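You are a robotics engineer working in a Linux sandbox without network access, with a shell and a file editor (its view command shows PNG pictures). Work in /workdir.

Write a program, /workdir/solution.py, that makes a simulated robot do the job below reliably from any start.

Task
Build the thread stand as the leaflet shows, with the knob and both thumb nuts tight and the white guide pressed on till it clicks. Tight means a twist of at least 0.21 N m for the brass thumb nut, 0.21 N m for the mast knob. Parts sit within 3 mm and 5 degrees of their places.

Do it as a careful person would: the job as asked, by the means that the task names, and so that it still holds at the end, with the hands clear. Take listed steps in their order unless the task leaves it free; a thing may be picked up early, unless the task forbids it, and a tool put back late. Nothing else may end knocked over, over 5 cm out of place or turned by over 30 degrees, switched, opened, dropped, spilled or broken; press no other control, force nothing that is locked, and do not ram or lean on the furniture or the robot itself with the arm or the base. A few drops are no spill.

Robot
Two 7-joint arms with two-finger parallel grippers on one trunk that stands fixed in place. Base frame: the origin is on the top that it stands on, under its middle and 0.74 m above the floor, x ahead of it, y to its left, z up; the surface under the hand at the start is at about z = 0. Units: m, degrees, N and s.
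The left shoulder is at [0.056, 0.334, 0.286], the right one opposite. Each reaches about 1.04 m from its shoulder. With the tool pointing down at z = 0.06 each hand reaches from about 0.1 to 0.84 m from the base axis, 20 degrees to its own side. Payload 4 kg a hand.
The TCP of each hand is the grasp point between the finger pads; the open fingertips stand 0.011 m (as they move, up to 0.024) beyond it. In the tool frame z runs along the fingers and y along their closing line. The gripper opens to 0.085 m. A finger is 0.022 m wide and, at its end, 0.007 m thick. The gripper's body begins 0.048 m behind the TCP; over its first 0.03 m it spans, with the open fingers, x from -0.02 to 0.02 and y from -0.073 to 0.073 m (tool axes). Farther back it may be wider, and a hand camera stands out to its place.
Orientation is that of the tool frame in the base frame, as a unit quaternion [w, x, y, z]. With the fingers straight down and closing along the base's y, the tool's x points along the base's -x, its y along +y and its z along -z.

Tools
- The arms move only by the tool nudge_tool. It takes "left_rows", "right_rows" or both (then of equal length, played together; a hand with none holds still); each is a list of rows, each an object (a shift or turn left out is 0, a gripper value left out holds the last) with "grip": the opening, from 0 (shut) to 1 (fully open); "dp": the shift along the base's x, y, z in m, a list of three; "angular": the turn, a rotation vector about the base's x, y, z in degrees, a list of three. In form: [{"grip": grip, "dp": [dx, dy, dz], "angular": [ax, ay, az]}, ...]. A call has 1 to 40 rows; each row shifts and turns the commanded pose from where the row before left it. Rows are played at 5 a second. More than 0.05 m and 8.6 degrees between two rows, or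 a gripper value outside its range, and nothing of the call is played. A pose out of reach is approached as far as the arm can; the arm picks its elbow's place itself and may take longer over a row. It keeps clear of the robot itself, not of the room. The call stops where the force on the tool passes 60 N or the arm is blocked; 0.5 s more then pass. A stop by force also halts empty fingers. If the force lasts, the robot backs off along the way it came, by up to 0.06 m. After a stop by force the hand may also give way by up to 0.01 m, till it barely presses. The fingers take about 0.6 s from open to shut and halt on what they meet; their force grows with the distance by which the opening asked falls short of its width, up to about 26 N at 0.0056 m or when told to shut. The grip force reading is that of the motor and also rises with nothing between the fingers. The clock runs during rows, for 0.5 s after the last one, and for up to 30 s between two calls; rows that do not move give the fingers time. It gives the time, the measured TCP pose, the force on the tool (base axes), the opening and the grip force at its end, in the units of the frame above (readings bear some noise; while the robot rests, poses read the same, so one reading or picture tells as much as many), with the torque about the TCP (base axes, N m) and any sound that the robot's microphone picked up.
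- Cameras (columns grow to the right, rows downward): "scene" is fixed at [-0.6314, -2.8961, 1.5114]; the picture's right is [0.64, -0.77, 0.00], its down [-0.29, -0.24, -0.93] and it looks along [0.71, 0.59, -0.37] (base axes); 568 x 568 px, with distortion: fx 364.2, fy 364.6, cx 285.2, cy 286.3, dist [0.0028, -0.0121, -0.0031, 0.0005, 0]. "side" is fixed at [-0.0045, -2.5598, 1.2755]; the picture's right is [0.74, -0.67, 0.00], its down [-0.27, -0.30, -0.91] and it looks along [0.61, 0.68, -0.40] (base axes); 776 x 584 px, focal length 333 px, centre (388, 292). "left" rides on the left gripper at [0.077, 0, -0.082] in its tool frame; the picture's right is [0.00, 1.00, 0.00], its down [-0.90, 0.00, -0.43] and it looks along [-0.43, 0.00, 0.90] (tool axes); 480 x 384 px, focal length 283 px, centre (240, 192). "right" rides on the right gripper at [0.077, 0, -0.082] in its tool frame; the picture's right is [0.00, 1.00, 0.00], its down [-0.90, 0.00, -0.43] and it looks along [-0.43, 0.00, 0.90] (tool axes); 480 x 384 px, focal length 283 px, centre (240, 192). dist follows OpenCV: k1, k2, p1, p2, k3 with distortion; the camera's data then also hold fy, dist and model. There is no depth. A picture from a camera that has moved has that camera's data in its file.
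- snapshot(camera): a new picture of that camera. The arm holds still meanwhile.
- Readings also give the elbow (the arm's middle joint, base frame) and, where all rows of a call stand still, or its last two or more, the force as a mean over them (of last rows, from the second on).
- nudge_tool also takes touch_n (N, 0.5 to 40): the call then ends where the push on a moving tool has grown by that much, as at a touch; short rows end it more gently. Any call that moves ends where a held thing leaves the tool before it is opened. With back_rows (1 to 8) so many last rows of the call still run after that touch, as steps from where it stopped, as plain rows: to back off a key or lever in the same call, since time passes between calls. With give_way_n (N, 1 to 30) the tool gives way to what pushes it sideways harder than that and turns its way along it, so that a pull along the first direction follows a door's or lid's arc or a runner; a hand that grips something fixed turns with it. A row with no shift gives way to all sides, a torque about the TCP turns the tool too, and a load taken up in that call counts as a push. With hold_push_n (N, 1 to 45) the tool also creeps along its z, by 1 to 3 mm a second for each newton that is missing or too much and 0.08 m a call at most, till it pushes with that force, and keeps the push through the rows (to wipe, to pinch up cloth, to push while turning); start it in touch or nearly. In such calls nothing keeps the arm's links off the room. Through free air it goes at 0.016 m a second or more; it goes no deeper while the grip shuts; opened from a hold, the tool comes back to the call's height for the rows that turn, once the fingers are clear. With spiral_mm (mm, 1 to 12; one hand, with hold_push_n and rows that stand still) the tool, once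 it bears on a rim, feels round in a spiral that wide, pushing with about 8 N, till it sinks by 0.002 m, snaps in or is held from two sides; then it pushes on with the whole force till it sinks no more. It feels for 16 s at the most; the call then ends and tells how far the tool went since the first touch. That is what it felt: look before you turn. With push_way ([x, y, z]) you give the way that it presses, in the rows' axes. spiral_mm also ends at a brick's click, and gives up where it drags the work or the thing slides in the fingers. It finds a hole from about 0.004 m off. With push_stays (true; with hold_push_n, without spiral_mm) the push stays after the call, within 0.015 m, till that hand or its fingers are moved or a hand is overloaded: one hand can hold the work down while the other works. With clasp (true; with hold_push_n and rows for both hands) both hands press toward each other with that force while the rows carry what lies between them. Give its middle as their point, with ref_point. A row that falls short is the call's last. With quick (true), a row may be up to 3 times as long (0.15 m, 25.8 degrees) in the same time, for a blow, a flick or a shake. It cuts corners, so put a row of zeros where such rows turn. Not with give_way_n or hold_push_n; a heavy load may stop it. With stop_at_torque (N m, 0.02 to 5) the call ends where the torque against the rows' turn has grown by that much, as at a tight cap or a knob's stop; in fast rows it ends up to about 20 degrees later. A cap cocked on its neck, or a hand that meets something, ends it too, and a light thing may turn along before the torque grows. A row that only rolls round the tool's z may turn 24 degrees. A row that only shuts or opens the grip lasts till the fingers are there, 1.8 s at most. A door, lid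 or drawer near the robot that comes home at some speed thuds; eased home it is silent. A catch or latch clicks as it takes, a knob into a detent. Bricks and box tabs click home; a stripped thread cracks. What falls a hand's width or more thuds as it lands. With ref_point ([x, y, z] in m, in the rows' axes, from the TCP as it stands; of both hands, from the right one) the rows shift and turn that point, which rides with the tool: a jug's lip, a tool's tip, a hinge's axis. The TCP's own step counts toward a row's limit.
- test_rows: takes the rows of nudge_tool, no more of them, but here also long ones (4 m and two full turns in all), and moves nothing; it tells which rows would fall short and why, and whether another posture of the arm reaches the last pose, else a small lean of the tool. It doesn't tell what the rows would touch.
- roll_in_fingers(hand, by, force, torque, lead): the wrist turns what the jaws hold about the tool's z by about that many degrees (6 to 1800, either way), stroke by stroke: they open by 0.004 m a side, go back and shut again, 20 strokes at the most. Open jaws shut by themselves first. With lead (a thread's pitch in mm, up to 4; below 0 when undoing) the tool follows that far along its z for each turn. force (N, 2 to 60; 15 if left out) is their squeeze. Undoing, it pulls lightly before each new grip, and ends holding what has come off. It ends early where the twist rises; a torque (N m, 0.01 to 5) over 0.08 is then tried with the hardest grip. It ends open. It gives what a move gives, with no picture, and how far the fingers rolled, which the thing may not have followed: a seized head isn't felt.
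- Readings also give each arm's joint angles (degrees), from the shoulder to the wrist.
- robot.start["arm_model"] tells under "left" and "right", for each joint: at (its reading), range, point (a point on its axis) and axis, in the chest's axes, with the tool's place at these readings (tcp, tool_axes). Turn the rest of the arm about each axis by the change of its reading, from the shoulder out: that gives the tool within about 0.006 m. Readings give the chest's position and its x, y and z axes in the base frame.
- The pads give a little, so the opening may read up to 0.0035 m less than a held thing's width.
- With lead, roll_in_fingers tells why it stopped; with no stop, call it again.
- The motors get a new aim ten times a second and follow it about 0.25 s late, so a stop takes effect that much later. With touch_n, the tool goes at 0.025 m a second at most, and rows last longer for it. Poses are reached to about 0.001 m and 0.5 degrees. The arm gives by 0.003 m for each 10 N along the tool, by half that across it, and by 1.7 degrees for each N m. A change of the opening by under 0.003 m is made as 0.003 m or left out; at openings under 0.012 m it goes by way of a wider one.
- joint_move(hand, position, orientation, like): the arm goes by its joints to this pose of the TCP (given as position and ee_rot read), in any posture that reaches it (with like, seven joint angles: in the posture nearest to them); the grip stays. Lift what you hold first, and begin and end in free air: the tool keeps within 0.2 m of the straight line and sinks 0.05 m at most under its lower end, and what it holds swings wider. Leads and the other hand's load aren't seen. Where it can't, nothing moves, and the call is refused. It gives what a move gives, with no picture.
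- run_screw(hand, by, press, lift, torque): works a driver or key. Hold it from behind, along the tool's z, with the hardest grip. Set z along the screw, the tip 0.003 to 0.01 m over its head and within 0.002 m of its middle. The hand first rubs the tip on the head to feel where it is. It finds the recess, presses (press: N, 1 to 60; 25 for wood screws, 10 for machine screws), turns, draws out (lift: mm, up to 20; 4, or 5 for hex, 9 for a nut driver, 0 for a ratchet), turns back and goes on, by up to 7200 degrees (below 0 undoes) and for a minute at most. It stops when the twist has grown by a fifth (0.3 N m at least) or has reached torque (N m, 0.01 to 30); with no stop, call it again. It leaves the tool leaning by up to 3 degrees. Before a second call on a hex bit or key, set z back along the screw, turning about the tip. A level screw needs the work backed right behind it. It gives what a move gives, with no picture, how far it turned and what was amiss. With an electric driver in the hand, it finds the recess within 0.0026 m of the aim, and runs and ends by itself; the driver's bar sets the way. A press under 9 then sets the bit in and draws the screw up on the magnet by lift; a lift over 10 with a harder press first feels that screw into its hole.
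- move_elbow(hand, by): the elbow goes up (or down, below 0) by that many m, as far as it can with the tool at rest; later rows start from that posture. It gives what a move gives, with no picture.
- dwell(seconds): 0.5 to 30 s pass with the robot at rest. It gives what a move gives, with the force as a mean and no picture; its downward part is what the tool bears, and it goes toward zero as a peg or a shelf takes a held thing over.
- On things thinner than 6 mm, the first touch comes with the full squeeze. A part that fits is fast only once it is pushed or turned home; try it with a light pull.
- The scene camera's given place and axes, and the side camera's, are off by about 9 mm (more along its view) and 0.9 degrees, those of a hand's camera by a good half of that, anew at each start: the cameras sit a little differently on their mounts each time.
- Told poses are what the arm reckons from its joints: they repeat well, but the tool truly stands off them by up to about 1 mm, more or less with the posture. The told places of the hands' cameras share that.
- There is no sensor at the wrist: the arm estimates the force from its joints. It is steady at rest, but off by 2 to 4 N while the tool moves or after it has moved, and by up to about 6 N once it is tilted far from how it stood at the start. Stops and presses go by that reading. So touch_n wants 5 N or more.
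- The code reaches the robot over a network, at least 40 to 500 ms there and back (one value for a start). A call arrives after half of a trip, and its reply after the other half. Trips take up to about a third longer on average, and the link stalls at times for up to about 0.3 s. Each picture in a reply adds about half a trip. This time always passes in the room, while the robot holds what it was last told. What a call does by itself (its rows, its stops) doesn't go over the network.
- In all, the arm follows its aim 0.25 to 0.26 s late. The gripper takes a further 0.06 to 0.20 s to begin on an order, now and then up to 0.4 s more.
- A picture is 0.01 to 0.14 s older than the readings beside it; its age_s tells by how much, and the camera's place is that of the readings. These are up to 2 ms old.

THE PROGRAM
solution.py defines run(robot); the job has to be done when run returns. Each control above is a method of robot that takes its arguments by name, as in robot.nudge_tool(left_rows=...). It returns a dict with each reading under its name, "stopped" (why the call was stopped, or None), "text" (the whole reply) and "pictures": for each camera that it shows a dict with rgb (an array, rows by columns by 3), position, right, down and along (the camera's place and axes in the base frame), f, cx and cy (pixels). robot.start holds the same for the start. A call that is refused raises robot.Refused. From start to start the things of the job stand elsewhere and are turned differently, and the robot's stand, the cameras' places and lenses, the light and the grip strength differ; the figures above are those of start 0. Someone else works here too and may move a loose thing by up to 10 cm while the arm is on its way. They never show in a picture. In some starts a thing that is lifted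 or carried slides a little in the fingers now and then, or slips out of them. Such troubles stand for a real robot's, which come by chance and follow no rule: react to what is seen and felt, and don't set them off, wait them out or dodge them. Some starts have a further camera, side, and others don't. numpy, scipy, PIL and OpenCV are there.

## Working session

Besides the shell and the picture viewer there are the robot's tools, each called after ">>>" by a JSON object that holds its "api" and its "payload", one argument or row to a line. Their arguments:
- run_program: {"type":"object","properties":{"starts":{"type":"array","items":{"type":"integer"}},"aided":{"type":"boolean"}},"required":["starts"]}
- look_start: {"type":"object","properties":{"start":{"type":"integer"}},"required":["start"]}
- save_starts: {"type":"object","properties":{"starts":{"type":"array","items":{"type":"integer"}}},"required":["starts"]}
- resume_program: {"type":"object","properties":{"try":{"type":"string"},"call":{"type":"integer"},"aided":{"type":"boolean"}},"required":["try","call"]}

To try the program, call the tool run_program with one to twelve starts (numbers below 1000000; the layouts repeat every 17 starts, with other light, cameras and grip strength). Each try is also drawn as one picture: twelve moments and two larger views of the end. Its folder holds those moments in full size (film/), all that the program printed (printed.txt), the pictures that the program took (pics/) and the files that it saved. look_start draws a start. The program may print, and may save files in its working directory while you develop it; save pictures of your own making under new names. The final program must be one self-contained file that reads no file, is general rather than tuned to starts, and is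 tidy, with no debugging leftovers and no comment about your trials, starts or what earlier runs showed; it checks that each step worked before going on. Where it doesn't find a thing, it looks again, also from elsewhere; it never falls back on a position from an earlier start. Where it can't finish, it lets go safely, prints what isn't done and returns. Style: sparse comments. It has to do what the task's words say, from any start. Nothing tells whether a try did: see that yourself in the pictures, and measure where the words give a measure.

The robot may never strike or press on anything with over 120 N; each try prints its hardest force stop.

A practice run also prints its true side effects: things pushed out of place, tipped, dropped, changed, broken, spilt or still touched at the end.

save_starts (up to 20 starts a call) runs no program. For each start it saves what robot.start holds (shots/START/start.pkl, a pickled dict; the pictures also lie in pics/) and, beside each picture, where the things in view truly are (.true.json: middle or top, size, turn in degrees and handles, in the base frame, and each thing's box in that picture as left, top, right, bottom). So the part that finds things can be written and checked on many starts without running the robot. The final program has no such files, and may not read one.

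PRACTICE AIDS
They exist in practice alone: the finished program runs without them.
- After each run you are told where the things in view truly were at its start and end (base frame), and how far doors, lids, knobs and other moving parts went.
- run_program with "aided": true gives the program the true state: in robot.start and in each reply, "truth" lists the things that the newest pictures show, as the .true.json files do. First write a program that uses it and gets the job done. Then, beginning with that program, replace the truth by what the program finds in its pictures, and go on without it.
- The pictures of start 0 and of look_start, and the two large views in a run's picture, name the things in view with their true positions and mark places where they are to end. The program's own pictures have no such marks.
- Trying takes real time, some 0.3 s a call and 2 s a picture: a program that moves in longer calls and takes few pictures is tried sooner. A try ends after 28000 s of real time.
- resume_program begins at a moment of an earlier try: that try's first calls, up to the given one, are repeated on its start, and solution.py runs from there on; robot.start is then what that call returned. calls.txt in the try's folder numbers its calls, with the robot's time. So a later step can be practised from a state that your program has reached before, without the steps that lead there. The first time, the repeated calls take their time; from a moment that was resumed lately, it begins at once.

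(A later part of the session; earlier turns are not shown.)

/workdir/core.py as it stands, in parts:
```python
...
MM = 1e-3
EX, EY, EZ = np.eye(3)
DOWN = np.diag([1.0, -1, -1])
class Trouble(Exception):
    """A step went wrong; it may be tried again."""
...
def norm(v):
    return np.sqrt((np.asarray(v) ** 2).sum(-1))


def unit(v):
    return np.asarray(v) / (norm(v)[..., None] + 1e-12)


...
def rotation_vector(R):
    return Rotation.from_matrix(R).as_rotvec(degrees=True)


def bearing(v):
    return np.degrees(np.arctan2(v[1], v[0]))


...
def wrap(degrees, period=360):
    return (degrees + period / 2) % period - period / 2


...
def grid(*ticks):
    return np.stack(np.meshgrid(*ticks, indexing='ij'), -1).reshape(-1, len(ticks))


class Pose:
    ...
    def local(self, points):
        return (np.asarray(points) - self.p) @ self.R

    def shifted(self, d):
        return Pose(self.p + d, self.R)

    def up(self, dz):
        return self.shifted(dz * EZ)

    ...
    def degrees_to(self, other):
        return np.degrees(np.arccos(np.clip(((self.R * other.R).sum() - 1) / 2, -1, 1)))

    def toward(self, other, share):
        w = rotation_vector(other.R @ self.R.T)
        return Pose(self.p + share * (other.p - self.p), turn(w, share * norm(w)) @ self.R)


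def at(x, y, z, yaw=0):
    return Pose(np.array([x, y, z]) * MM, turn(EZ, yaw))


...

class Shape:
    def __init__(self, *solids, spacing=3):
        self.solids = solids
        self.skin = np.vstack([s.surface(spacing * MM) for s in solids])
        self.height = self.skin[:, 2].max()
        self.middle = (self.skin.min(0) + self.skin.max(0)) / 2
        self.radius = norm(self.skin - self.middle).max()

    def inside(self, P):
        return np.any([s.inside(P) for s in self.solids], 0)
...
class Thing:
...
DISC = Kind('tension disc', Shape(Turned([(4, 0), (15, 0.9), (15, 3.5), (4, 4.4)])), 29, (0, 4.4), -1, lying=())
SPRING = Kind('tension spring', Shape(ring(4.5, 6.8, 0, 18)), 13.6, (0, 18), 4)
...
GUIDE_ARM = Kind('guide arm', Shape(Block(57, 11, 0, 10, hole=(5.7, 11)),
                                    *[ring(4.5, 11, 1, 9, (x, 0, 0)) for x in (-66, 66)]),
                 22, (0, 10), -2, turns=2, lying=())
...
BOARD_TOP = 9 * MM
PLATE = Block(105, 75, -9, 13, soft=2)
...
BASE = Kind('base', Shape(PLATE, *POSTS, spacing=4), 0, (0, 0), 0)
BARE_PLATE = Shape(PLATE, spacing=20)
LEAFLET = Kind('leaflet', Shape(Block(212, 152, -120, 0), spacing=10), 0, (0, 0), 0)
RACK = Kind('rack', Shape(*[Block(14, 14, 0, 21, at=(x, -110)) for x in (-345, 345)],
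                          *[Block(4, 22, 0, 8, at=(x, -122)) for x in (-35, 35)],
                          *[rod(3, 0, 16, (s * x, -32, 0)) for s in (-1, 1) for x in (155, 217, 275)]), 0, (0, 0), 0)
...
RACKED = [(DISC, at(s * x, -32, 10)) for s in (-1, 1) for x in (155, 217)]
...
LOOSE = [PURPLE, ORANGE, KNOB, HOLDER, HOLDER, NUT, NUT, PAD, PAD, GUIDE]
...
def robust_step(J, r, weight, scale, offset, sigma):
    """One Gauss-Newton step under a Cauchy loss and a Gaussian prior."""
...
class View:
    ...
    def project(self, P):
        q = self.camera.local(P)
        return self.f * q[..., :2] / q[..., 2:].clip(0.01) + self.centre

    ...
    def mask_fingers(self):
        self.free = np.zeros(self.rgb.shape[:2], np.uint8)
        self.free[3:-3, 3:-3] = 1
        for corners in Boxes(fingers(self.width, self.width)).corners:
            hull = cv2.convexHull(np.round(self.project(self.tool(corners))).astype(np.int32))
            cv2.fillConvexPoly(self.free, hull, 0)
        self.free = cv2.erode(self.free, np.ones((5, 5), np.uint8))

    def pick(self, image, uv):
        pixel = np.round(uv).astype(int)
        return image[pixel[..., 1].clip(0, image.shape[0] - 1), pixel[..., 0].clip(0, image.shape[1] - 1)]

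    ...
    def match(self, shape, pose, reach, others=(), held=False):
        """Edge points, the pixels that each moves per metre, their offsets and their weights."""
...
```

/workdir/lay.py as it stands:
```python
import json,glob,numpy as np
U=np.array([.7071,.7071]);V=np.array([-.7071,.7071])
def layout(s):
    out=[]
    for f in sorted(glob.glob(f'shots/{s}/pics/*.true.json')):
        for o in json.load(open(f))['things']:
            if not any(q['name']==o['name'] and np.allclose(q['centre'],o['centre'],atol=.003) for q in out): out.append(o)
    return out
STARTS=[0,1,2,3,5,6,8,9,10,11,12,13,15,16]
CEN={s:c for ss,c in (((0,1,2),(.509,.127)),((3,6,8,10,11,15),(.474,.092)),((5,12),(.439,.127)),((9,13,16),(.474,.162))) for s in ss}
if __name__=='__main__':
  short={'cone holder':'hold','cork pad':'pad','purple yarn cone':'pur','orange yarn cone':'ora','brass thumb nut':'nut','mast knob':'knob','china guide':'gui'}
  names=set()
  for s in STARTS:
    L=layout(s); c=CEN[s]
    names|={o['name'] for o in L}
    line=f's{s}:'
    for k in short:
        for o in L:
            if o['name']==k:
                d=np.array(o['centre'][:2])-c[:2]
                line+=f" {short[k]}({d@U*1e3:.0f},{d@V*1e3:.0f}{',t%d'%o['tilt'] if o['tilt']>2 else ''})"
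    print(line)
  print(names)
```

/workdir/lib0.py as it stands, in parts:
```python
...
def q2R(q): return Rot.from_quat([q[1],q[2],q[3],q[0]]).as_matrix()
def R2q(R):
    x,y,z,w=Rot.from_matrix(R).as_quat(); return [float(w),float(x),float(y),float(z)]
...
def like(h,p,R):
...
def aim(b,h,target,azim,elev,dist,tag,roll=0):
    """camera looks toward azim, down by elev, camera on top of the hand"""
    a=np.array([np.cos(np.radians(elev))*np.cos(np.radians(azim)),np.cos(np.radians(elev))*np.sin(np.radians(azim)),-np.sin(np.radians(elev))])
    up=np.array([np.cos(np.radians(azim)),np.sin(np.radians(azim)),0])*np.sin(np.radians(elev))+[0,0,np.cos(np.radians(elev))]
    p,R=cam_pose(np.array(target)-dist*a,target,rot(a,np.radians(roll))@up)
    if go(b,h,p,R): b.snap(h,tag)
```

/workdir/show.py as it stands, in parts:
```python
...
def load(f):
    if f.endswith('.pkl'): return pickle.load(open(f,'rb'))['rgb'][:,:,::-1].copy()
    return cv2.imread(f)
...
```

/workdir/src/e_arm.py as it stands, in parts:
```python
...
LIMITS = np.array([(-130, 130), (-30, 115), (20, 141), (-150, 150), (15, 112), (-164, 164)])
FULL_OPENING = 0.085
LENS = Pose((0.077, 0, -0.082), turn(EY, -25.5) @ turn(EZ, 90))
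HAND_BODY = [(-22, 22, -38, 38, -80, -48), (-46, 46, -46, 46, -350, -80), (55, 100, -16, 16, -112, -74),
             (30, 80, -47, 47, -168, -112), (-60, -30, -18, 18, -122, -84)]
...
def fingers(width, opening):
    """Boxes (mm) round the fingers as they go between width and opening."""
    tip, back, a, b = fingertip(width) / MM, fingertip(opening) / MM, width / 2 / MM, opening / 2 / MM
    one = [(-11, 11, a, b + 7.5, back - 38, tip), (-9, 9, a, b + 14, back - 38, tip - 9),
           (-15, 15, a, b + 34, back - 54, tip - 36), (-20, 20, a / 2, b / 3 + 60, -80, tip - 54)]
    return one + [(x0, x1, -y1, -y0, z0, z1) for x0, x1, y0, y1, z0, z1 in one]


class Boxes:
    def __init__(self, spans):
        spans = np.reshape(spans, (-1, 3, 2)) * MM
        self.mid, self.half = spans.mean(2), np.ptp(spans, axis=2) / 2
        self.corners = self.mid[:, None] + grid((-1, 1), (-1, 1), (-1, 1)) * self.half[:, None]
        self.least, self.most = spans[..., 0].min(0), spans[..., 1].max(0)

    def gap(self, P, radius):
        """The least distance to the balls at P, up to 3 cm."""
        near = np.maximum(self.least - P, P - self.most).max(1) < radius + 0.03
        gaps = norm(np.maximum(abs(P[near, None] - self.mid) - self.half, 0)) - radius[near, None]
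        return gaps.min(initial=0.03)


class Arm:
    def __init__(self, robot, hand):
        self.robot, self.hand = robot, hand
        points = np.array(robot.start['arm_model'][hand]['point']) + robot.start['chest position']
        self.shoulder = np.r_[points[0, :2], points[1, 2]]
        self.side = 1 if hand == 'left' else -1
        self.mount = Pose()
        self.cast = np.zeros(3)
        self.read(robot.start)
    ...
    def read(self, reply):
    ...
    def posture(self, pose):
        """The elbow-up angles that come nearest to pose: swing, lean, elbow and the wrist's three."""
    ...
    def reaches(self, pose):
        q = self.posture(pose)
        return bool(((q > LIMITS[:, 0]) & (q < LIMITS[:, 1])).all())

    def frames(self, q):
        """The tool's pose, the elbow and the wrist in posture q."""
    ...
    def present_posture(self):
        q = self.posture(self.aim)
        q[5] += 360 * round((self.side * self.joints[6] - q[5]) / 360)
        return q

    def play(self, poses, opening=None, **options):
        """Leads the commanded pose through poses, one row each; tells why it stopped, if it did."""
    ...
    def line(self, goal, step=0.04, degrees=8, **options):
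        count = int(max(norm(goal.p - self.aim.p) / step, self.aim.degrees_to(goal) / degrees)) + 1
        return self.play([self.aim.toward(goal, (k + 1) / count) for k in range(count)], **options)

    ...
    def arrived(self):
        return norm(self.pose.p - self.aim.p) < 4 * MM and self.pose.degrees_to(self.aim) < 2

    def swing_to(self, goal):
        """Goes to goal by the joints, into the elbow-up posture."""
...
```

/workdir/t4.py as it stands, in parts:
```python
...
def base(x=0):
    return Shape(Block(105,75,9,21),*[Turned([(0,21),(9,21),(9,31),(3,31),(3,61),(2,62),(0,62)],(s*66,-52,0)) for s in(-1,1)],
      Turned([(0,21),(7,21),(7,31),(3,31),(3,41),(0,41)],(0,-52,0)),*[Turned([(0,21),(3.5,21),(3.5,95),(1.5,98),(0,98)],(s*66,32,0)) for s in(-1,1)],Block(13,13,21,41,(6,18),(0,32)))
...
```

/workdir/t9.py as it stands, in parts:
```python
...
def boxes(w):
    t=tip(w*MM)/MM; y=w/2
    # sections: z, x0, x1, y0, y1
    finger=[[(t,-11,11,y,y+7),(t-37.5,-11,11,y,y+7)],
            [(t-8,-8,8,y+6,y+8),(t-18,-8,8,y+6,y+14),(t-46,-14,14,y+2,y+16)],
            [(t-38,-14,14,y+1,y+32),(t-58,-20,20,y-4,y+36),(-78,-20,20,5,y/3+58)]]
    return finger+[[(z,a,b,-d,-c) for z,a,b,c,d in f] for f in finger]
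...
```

```bash
cd /workdir && cat > src/f_bench.py <<'E'


# ---------------------------------------------------------------- the bench

def hunt(views, shade, half, rest, seed, spans, steps, inset):
    """Where a rectangle (posed as rest on seed) stands out most in shade; seed is shifted and turned on the bench."""
    t = np.linspace(-0.9, 0.9, 10)
    sides = [(np.c_[t, s + 0 * t, 0 * t], s * EY) for s in (-1, 1)] + [(np.c_[s + 0 * t, t, 0 * t], s * EX) for s in (-1, 1)]
    border = rest([np.vstack([P * [*half, 0] + d * inset * out for P, out in sides]) for d in (-1, 1)])
    ticks = [np.arange(-span, span + step / 2, step) for span, step in zip(spans, steps)]
    shifts = grid(ticks[0], ticks[1], [0]) @ seed.R.T
    maps = [np.where(v.free, shade(cv2.blur(v.rgb.astype(np.float32) + 8, (3, 3))), np.nan) for v in views]
    best = (-1, seed)
    for yaw in ticks[2]:
        pose = Pose(seed.p, turn(EZ, yaw) @ seed.R)
        P = pose(border) + shifts[:, None, None]
        contrast = np.array([-np.diff(v.pick(m, v.project(P)), axis=1)[:, 0] for v, m in zip(views, maps)])
        scores = (np.nansum(contrast.clip(-1, 1), 0) / np.isfinite(contrast).sum(0).clip(1)).mean(1)
        if scores.max() > best[0]:
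            best = scores.max(), pose.shifted(shifts[scores.argmax()])
    return best


def find_plate(views, seed, span):
    def green(rgb):
        return (2.5 * np.log(rgb[..., 1] / rgb[..., 0])).clip(-0.4, 0.6)
    half, rest = PLATE.half[:2], at(0, 0, 12)
    _, pose = hunt(views, green, half, rest, seed, (span, span, 90), (0.01, 0.01, 6), 0.011)
    score, pose = hunt(views, green, half, rest, pose, (0.012, 0.012, 6), (0.002, 0.002, 1), 0.005)
    return pose if score > 0.4 else None


def find_leaflet(views, board):
    def pale(rgb):
        return 2.5 * np.log(rgb[..., 2])
    half, rest = (0.21, 0.151), Pose((0, 0.0755, 0.131 - BOARD_TOP), turn(EX, 60))
    seed = board * at(0, 160, 0)
    _, pose = hunt(views, pale, half, rest, seed, (0.2, 0.05, 8), (0.008, 0.005, 2), 0.007)
    score, pose = hunt(views, pale, half, rest, pose, (0.01, 0.008, 1.5), (0.002, 0.002, 0.5), 0.004)
    return pose * rest if score > 0.2 else None


def calibrate(arm, views, plate):
    """Finds how the camera truly sits on the hand, together with the plate's pose."""
    sigma = np.r_[[0.008] * 3, np.radians([0.8] * 3), 0.02, 0.02, 0.1]
    total = np.zeros(9)
    for reach in (14, 8, 4, 2, 1.5, 1.5):
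        rows = []
        for view in views:
            P, gain, r, weight = view.match(BARE_PLATE, plate, reach)
            lens = view.camera
            rows.append((np.c_[-gain @ lens.R, -np.cross(P - lens.p, gain) @ lens.R,
                               gain[:, :2], np.cross(P - plate.p, gain)[:, 2]], r, weight))
        J, r, weight = map(np.concatenate, zip(*rows))
        x = robust_step(J, r, weight, reach / 3, total, sigma)
        total += x
        arm.mount = arm.mount * Pose(x[:3], cv2.Rodrigues(x[3:6])[0])
        plate = Pose(plate.p + [*x[6:8], 0], turn(EZ, np.degrees(x[8])) @ plate.R)
    for view in views:
        view.mask_fingers()
    return plate, np.mean(abs(r - J @ x) < 0.8)


class Bench:
    def __init__(self):
        self.board = Pose((0, 0, BOARD_TOP))
        self.base, self.rack, self.leaflet = Thing(BASE), Thing(RACK), Thing(LEAFLET)
        self.parts = []

    def things(self, *but):
        return [t for t in (self.base, self.rack, self.leaflet, *self.parts) if t.pose and t not in but]

    def floor(self, P):
        """The height of what lies under the points: the mat, the board, or the stools in the back corners."""
        u, v, _ = np.moveaxis(self.board.local(P), -1, 0)
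        board = (abs(u) < 0.4) & (abs(v + 0.02) < 0.14)
        stool = (v > 0.31) & (abs(u + 0.135) > 0.415) & (self.rack.pose is not None)
        return np.where(stool, 0.125, board * BOARD_TOP)
E
cat > src/g_space.py <<'E'


# ---------------------------------------------------------------- room to move

def beads(a, b, radius):
    return np.c_[np.linspace(a, b, 2 + int(norm(np.subtract(a, b)) / 0.025)),
                 np.full(2 + int(norm(np.subtract(a, b)) / 0.025), radius)]


def hand_boxes(width, opening=None):
    return Boxes(fingers(width, opening or width) + HAND_BODY)


class Space:
    """What one arm has to keep clear of, with the other arm at other_pose."""

    def __init__(self, bench, arm, other, other_pose, *but):
        self.bench, self.arm, self.things = bench, arm, bench.things(*but)
        tool, elbow, wrist = other.frames(other.posture(other_pose))
        balls = [np.c_[t.pose(t.shape.skin), np.zeros(len(t.shape.skin))] for t in self.things]
        balls += [beads((0, 0, 0), (0, 0, 1), 0.03), beads((-0.04, 0, 0.05), (0.04, 0, 0.05), 0.05),
                  beads(other.shoulder * [1, 1, 0], other.shoulder, 0.055), beads(other.shoulder, elbow, 0.07),
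                  beads(elbow, wrist, 0.07), beads(wrist, tool.p, 0.1)]
        self.balls = np.vstack(balls)
        self.tall = self.balls[(self.balls[:, 2] > 0.12) | (self.balls[:, 3] > 0)]
        self.foot = beads(arm.shoulder * [1, 1, 0], arm.shoulder, 0.052)

    def gap(self, frame, boxes, balls):
        corners = frame(boxes.corners)
        return min(boxes.gap(frame.local(balls[:, :3]), balls[:, 3]),
                   (corners[..., 2] - self.bench.floor(corners)).min() + 2 * MM)

    def room(self, q, hand, load=None):
        """The least distance from the arm in posture q, and from its load, to anything else."""
        tool, elbow, wrist = self.arm.frames(q)
        balls = np.vstack([self.balls, self.foot, beads(self.arm.shoulder, elbow, 0.05)])
        least = self.gap(tool, hand, balls)
        for a, b in ((self.arm.shoulder, elbow), (elbow, wrist)):
            P = self.tall[:, :3] - a
            along = (P @ (b - a) / norm(b - a) ** 2).clip(0, 1)
            least = min(least, (norm(P - along[:, None] * (b - a)) - self.tall[:, 3]).min() - 0.05)
        if load:
            least = min(least, self.gap(tool * load[0], load[1], balls))
        return least

    def allows(self, pose, hand, margin, load=None):
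        return self.arm.reaches(pose) and self.room(self.arm.posture(pose), hand, load) >= margin

    def lifted(self, q, height):
        tool, _, wrist = self.arm.frames(q)
        rise = max(0, height - tool.p[2])
        out, z = (wrist - self.arm.shoulder) * [1, 1, 0], wrist[2] + rise - self.arm.shoulder[2]
        excess = max(0, norm(out) - np.sqrt(max(0.01, 0.72 ** 2 - z * z)))
        new = self.arm.posture(tool.shifted(rise * EZ - excess * unit(out)))
        return (q + wrap(new - q)).clip(np.minimum(q, LIMITS[:, 0]), np.maximum(q, LIMITS[:, 1]))

    def route(self, first, goal, hand, load=None):
        """Rows that lead from posture first to goal, over whatever is in the way; None if there are none."""
        last = self.arm.posture(goal)
        ends = [(self.arm.frames(q)[0].p, min(self.room(q, hand, load), 0.004) - MM) for q in (first, last)]
        heights = [h for h in (0, 0.1, 0.13, 0.16, 0.2, 0.24, 0.29, 0.35, 0.42, 0.5)
                   if not 0 < h < min(p[2] for p, _ in ends)]
        for height in heights:
            stops = [first, self.lifted(first, height), self.lifted(last, height), last]
            legs = [np.linspace(a, b, 2 + int(abs(b - a).max() / 1.2))[1:] for a, b in zip(stops, stops[1:])]
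            path = np.vstack([[first] * 6, *legs, [last] * 6])
            path = np.mean([path[k:len(path) - 6 + k] for k in range(7)], 0)
            poses = [self.arm.frames(q)[0] for q in path]
            order = sorted(range(0, len(path), 2), key=lambda k: -(k & -k))
            if all(self.room(path[k], hand, load) >= min(0.016, *[gap + 0.25 * norm(poses[k].p - p) for p, gap in ends])
                   for k in order):
                rows = [poses[0]]
                for pose, following in zip(poses[1:], poses[2:]):
                    if norm(following.p - rows[-1].p) > 0.045 or following.degrees_to(rows[-1]) > 8.3:
                        rows.append(pose)
                return rows[1:] + [goal]

    def vantages(self, target, distance, heading=None):
        """Poses from which the camera sees target over the fingers, the handiest first."""
        now, found = self.arm.present_posture(), []
        for yaw, tilt in grid(np.arange(0, 360, 15), (0, 15, 30, 45, -15)):
            R = turn(EZ, yaw + (heading or 0)) @ DOWN @ turn(EY, tilt)
            pose = Pose(target - R @ (LENS.p + distance * turn(EY, -15) @ EZ), R)
            if self.arm.reaches(pose):
                effort = abs(self.arm.posture(pose) - now).max() if heading is None else 2 * abs(wrap(yaw))
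                found.append((effort + 2 * abs(tilt), pose))
        for _, pose in sorted(found, key=lambda f: f[0]):
            if self.allows(pose, hand_boxes(FULL_OPENING), 0.018):
                yield pose
E
cat > src/h_robot.py <<'E'


# ---------------------------------------------------------------- looking about

PARKED = {'right': Pose((0.38, -0.42, 0.3), turn(EZ, -15) @ DOWN), 'left': Pose((0.46, 0.58, 0.34), turn(EZ, 30) @ DOWN)}

# Looks over the bench: the aim (mm from the base's middle, along the board), the distance and the camera's side.
SURVEY = {'right': [(-120, 40, 420, -90), (-400, 30, 400, -90), (-390, -50, 400, 0), (-130, -90, 400, 90),
                    (0, 0, 270, 90), (0, 0, 270, 0), (0, 0, 270, -90)],
          'left': [(40, 60, 420, -90), (300, 140, 400, -90), (310, -60, 400, -45), (190, -110, 400, 180),
                   (0, 0, 270, 180), (0, 0, 270, -90), (0, 0, 270, 0)]}


class Scout:
    def __init__(self, robot):
        self.robot, self.bench = robot, Bench()
        self.arms = {hand: Arm(robot, hand) for hand in PARKED}
        self.views = []

    def other(self, arm):
        return self.arms['left' if arm.hand == 'right' else 'right']

    def space(self, arm, *but):
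        other = self.other(arm)
        return Space(self.bench, arm, other, PARKED[other.hand], *but)

    def travel(self, arm, goal, opening=None, load=None):
        """Moves through free air; load is the held thing and its pose in the tool's frame."""
        other = self.other(arm)
        if goal is not PARKED[arm.hand] and norm(other.aim.p - PARKED[other.hand].p) > 0.02:
            self.travel(other, PARKED[other.hand])
        space = self.space(arm, *load[:1]) if load else self.space(arm)
        hand = hand_boxes(*sorted((arm.width, opening or arm.width)))
        rows = space.route(arm.present_posture(), goal, hand, load and (load[1], load[0].shape.bounds))
        if rows is None:
            raise Trouble('no free way for the ' + arm.hand + ' hand')
        stopped = arm.play(rows, opening)
        if stopped or not arm.arrived():
            arm.aim = arm.pose
            raise Trouble(f'the {arm.hand} hand fell short: {stopped}')

    def look(self, arm):
        self.views = self.views[-19:] + [arm.look()]
        return self.views[-1]

    def look_at(self, arm, target, distance, heading=None):
        for pose in itertools.islice(self.space(arm).vantages(target, distance, heading), 3):
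            try:
                self.travel(arm, pose, FULL_OPENING)
                return self.look(arm)
            except Trouble as trouble:
                print(trouble)

    def wake(self):
        """Lifts both hands and brings the arms into the posture that the routes count on."""
        for arm in self.arms.values():
            arm.line(Pose([*arm.aim.p[:2], max(arm.aim.p[2], 0.36)], arm.aim.R))
        for arm in (self.arms['left'], self.arms['right']):
            for R in (turn(EZ, yaw) for yaw in (0, 90, -90)):
                if arm.swing_to(Pose(PARKED[arm.hand].up(0.04).p, R @ PARKED[arm.hand].R)):
                    break
            self.travel(arm, PARKED[arm.hand])

    def find_board(self):
        arm = self.arms['right']
        for x, y in ((0.45, 0.08), (0.5, -0.2), (0.4, 0.3), (0.25, 0)):
            view = self.look_at(arm, np.array([x, y, 0]), 0.46, 0)
            plate = view and find_plate([view], Pose((x, y, BOARD_TOP)), 0.25)
            if plate:
                away = np.sign(plate.R[:, 1] @ (self.arms['left'].shoulder - plate.p))
                return Pose(plate.p, plate.R * [away, away, 1])
        raise Trouble('the base is not to be seen')

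    def survey(self, arm, spots):
        board = self.bench.board
        views = [self.look_at(arm, board([u * MM, v * MM, 0]), distance * MM, bearing(board.R[:, 0]) + side)
                 for u, v, distance, side in spots]
        return [view for view in views if view]

    def get_bearings(self):
        bench = self.bench
        self.wake()
        bench.base.pose = bench.board = bench.rack.pose = self.find_board()
        bench.leaflet.pose = bench.board * Pose((0, 0.225, 0.122), turn(EX, 60))
        plates = []
        for arm in self.arms.values():
            views = self.survey(arm, SURVEY[arm.hand])
            plate, share = calibrate(arm, views, find_plate(views[-3:], bench.base.pose, 0.0) or bench.base.pose)
            print(arm.hand, 'calibrated', round(share, 2), np.round(plate.p / MM, 1), round(bearing(plate.R[:, 0]), 2))
            plates.append(plate)
        bench.base.pose = bench.board = bench.rack.pose = plates[0].toward(plates[1], 0.5)
        bench.leaflet.pose = find_leaflet(self.views, bench.board) or bench.leaflet.pose
E
python - <<'E'
s=open('/workdir/src/b_shapes.py').read()
s=s.replace('''class Shape:
    def __init__(self, *solids, spacing=3):''','''class Boxes:
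    def __init__(self, spans):
        spans = np.reshape(spans, (-1, 3, 2)) * MM
        self.mid, self.half = spans.mean(2), np.ptp(spans, axis=2) / 2
        self.corners = self.mid[:, None] + grid((-1, 1), (-1, 1), (-1, 1)) * self.half[:, None]
        self.least, self.most = spans[..., 0].min(0), spans[..., 1].max(0)

    def gap(self, P, radius):
        """The least distance to the balls at P, up to 3 cm."""
        near = np.maximum(self.least - P, P - self.most).max(1) < radius + 0.03
        gaps = norm(np.maximum(abs(P[near, None] - self.mid) - self.half, 0)) - radius[near, None]
        return gaps.min(initial=0.03)


class Shape:
    def __init__(self, *solids, spacing=3):''')
s=s.replace('''        self.radius = norm(self.skin - self.middle).max()
''','''        self.radius = norm(self.skin - self.middle).max()
        self.bounds = Boxes(np.c_[self.skin.min(0), self.skin.max(0)] / MM)
''')
open('/workdir/src/b_shapes.py','w').write(s)
s=open('/workdir/src/e_arm.py').read()
i=s.index('class Boxes'); j=s.index('class Arm')
open('/workdir/src/e_arm.py','w').write(s[:i]+s[j:])
E
cat > dev_log.py <<'E'


# dev only
import pickle, time
_look = Arm.look
_count = [0]
TRUTH = []
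TAG = ['']
def look(self):
    v = _look(self)
    p = self.reply['pictures'][self.hand]
    for o in self.reply.get('truth') or []:
        TRUTH[:] = [q for q in TRUTH if not (q['name'] == o['name'] and norm(np.subtract(q['centre'], o['centre'])) < .01)] + [o]
    _count[0] += 1
    v.number = _count[0]
    pickle.dump(dict(p, rgb=cv2.imencode('.png', np.asarray(p['rgb']))[1], hand=self.hand, tcp=(self.pose.p, self.pose.R), width=self.width, mount=(self.mount.p, self.mount.R), cast=self.cast,
                     truth=self.reply.get('truth'), tag=TAG[0], t=self.reply['t'], joints=self.joints), open(f'v{_count[0]:03d}.pkl', 'wb'))
    return v
Arm.look = look
E
cat > exp8.py <<'E'
def run(robot):
    s = Scout(robot)
    for o in robot.start.get('truth') or []: TRUTH.append(o)
    s.get_bearings()
    b = s.bench
    print('t', s.arms['left'].reply['t'], 'leaflet', np.round(b.board.local(b.leaflet.pose.p) / MM), round(bearing(b.leaflet.pose.R[:, 0]), 1),
          [(np.round(a.mount.p / MM, 1).tolist(), np.round(rotation_vector(a.mount.R), 2).tolist(), round(a.joints[2])) for a in s.arms.values()])
    kinds = {k.name: k for k in LOOSE + [r[0] for r in RACKED]}
    for o in list(TRUTH):
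        if o['name'] in kinds:
            k = kinds[o['name']]; b.parts.append(Thing(k, Pose(np.array(o['centre']) - k.shape.middle * (o['tilt'] < 45), b.board.R)))
    rng = np.random.default_rng(int(abs(s.arms['left'].mount.p[0]) * 1e7))
    todo = [t for t in b.parts if t.kind in LOOSE or t.kind.turns == 4] + [t for t in b.parts if t.kind in (DISC, SPRING, GUIDE_ARM) and rng.random() < .35]
    for t in sorted(todo, key=lambda t: -b.board.local(t.middle)[0]):
        arm = s.arms['left' if b.board.local(t.middle)[0] > -.05 else 'right']
        TAG[0] = t.kind.name
        if not s.look_at(arm, t.middle, .17 + t.shape.height / 2): print('no view', t.kind.name)
    print('t', arm.reply['t'], [round(a.joints[2]) for a in s.arms.values()])
    pickle.dump(TRUTH, open('truth.pkl', 'wb'))
E
cat > build.sh <<'E'
cd /workdir; cat src/[a-y]_*.py > core.py; if [ -n "$1" ]; then cat core.py "$@" > solution.py; else cp core.py solution.py; fi
E
sh build.sh dev_log.py exp8.py
cat > mock.py <<'E'
"""Kinematic stand-in for quick checks of the logic (no physics; pictures replayed or blank)."""
import pickle,numpy as np
from scipy.spatial.transform import Rotation as Rot
import lib0
class Refused(Exception): pass
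class Mock:
    Refused=Refused
    def __init__(s,start=0,render=None):
        s.start=pickle.load(open(f'shots/{start}/start.pkl','rb')); s.st=dict(s.start); s.render=render; s.t=0; s.calls=0
        s.P={h:(np.array(s.st[h+'_position']),lib0.q2R(s.st[h+'_ee_rot'])) for h in('left','right')}
    def out(s):
        s.calls+=1
        for h,(p,R) in s.P.items():
            s.st[h+'_position']=p.tolist(); s.st[h+'_ee_rot']=lib0.R2q(R); s.st[h+'_joint angles']=lib0.like(h,p,R)
        s.st['t']=round(s.t,1); s.st['stopped']=None; return dict(s.st)
    def nudge_tool(s,left_rows=None,right_rows=None,**k):
        for h,rows in(('left',left_rows),('right',right_rows)):
            if not rows: continue
            assert len(rows)<=40
            for r in rows:
                p,R=s.P[h]; d=np.array(r.get('dp',[0,0,0])); w=np.array(r.get('angular',[0,0,0]))
                roll=np.linalg.norm(d)<1e-9 and np.linalg.norm(np.cross(w,R[:,2]))<.05
                assert np.linalg.norm(d)<=.05 and np.linalg.norm(w)<=(24 if roll else 8.6),(d,w)
                s.P[h]=(p+d,Rot.from_rotvec(w,degrees=True).as_matrix()@R)
                if 'grip' in r: s.st[h+'_gripper_width']=r['grip']*.085
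            s.t+=.2*len(rows)+.7
        return s.out()
    def joint_move(s,hand,position,orientation,like=None):
        s.P[hand]=(np.array(position),lib0.q2R(orientation)); s.t+=8; return s.out()
    def snapshot(s,camera):
        p,R=s.P[camera]; C=R@lib0.CAM_R
        pic=dict(position=p+R@lib0.CAM_P,right=C[:,0],down=C[:,1],along=C[:,2],f=283.,cx=240,cy=192)
        pic['rgb']=s.render(pic); r=s.out(); r['pictures']={camera:pic}; return r
E
cat > t10.py <<'E'
import os,sys,time; sys.path.insert(0,'/workdir')
from mock import *
import solution as S
from lay import *
def render(pic,c=(.509,.127)):
    uv=S.grid(np.arange(384),np.arange(480))[:,::-1]; d=np.c_[(uv+.5-[240,192])/283,np.ones(len(uv))]@np.array([pic['right'],pic['down'],pic['along']])
    P=pic['position']+d*(.0212-pic['position'][2])/d[:,2:].clip(max=-.01); q=(P[:,:2]-c)@np.c_[U,V]
    g=(abs(q)<[.1045,.0745]).all(1)
    return (np.where(g[:,None],[50,100,85],[190,150,100])+np.random.randn(len(g),3)*3).reshape(384,480,3).astype(np.uint8)
for s in (0,5,9):
    m=Mock(s,lambda p:render(p,CEN[s])); m.start['truth']=layout(s); S.TRUTH[:]=[]
    os.makedirs('/tmp/m',exist_ok=True); os.chdir('/tmp/m'); t=time.time(); S.run(m); print('cpu',time.time()-t,m.calls); os.chdir('/workdir')
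E
python t10.py
```

```text
right calibrated 1.0 [509.1 127.    9. ] 45.02
left calibrated 1.0 [509. 127.   9.] 44.98
t 64.8 leaflet [ -3. 228. 122.] 45.0 [([0.1, -0.4, -0.9], [-0.04, -0.02, -0.02], 0), ([0.2, -0.6, -0.7], [-0.12, -0.04, -0.01], 0)]
t 90.2 [0, 0]
cpu 4.031530380249023 60
right calibrated 1.0 [439. 127.   9.] 44.93
left calibrated 1.0 [438.9 127.    9. ] 44.92
t 64.4 leaflet [  2. 225. 122.] 44.0 [([0.2, -0.8, -0.8], [-0.14, -0.05, 0.06], 0), ([0.5, -0.1, -0.6], [-0.03, -0.09, 0.05], 0)]
no view cone holder
t 94.5 [0, 0]
cpu 4.120707035064697 62
right calibrated 1.0 [474.  162.1   9. ] 44.97
left calibrated 0.99 [473.9 162.    9. ] 44.96
t 64.8 leaflet [  8. 224. 122.] 43.0 [([0.1, -0.8, -0.8], [-0.14, -0.03, 0.03], 0), ([0.4, -0.1, -0.6], [-0.03, -0.08, 0.04], 0)]
t 92.7 [0, 0]
cpu 4.0599684715271 62
```

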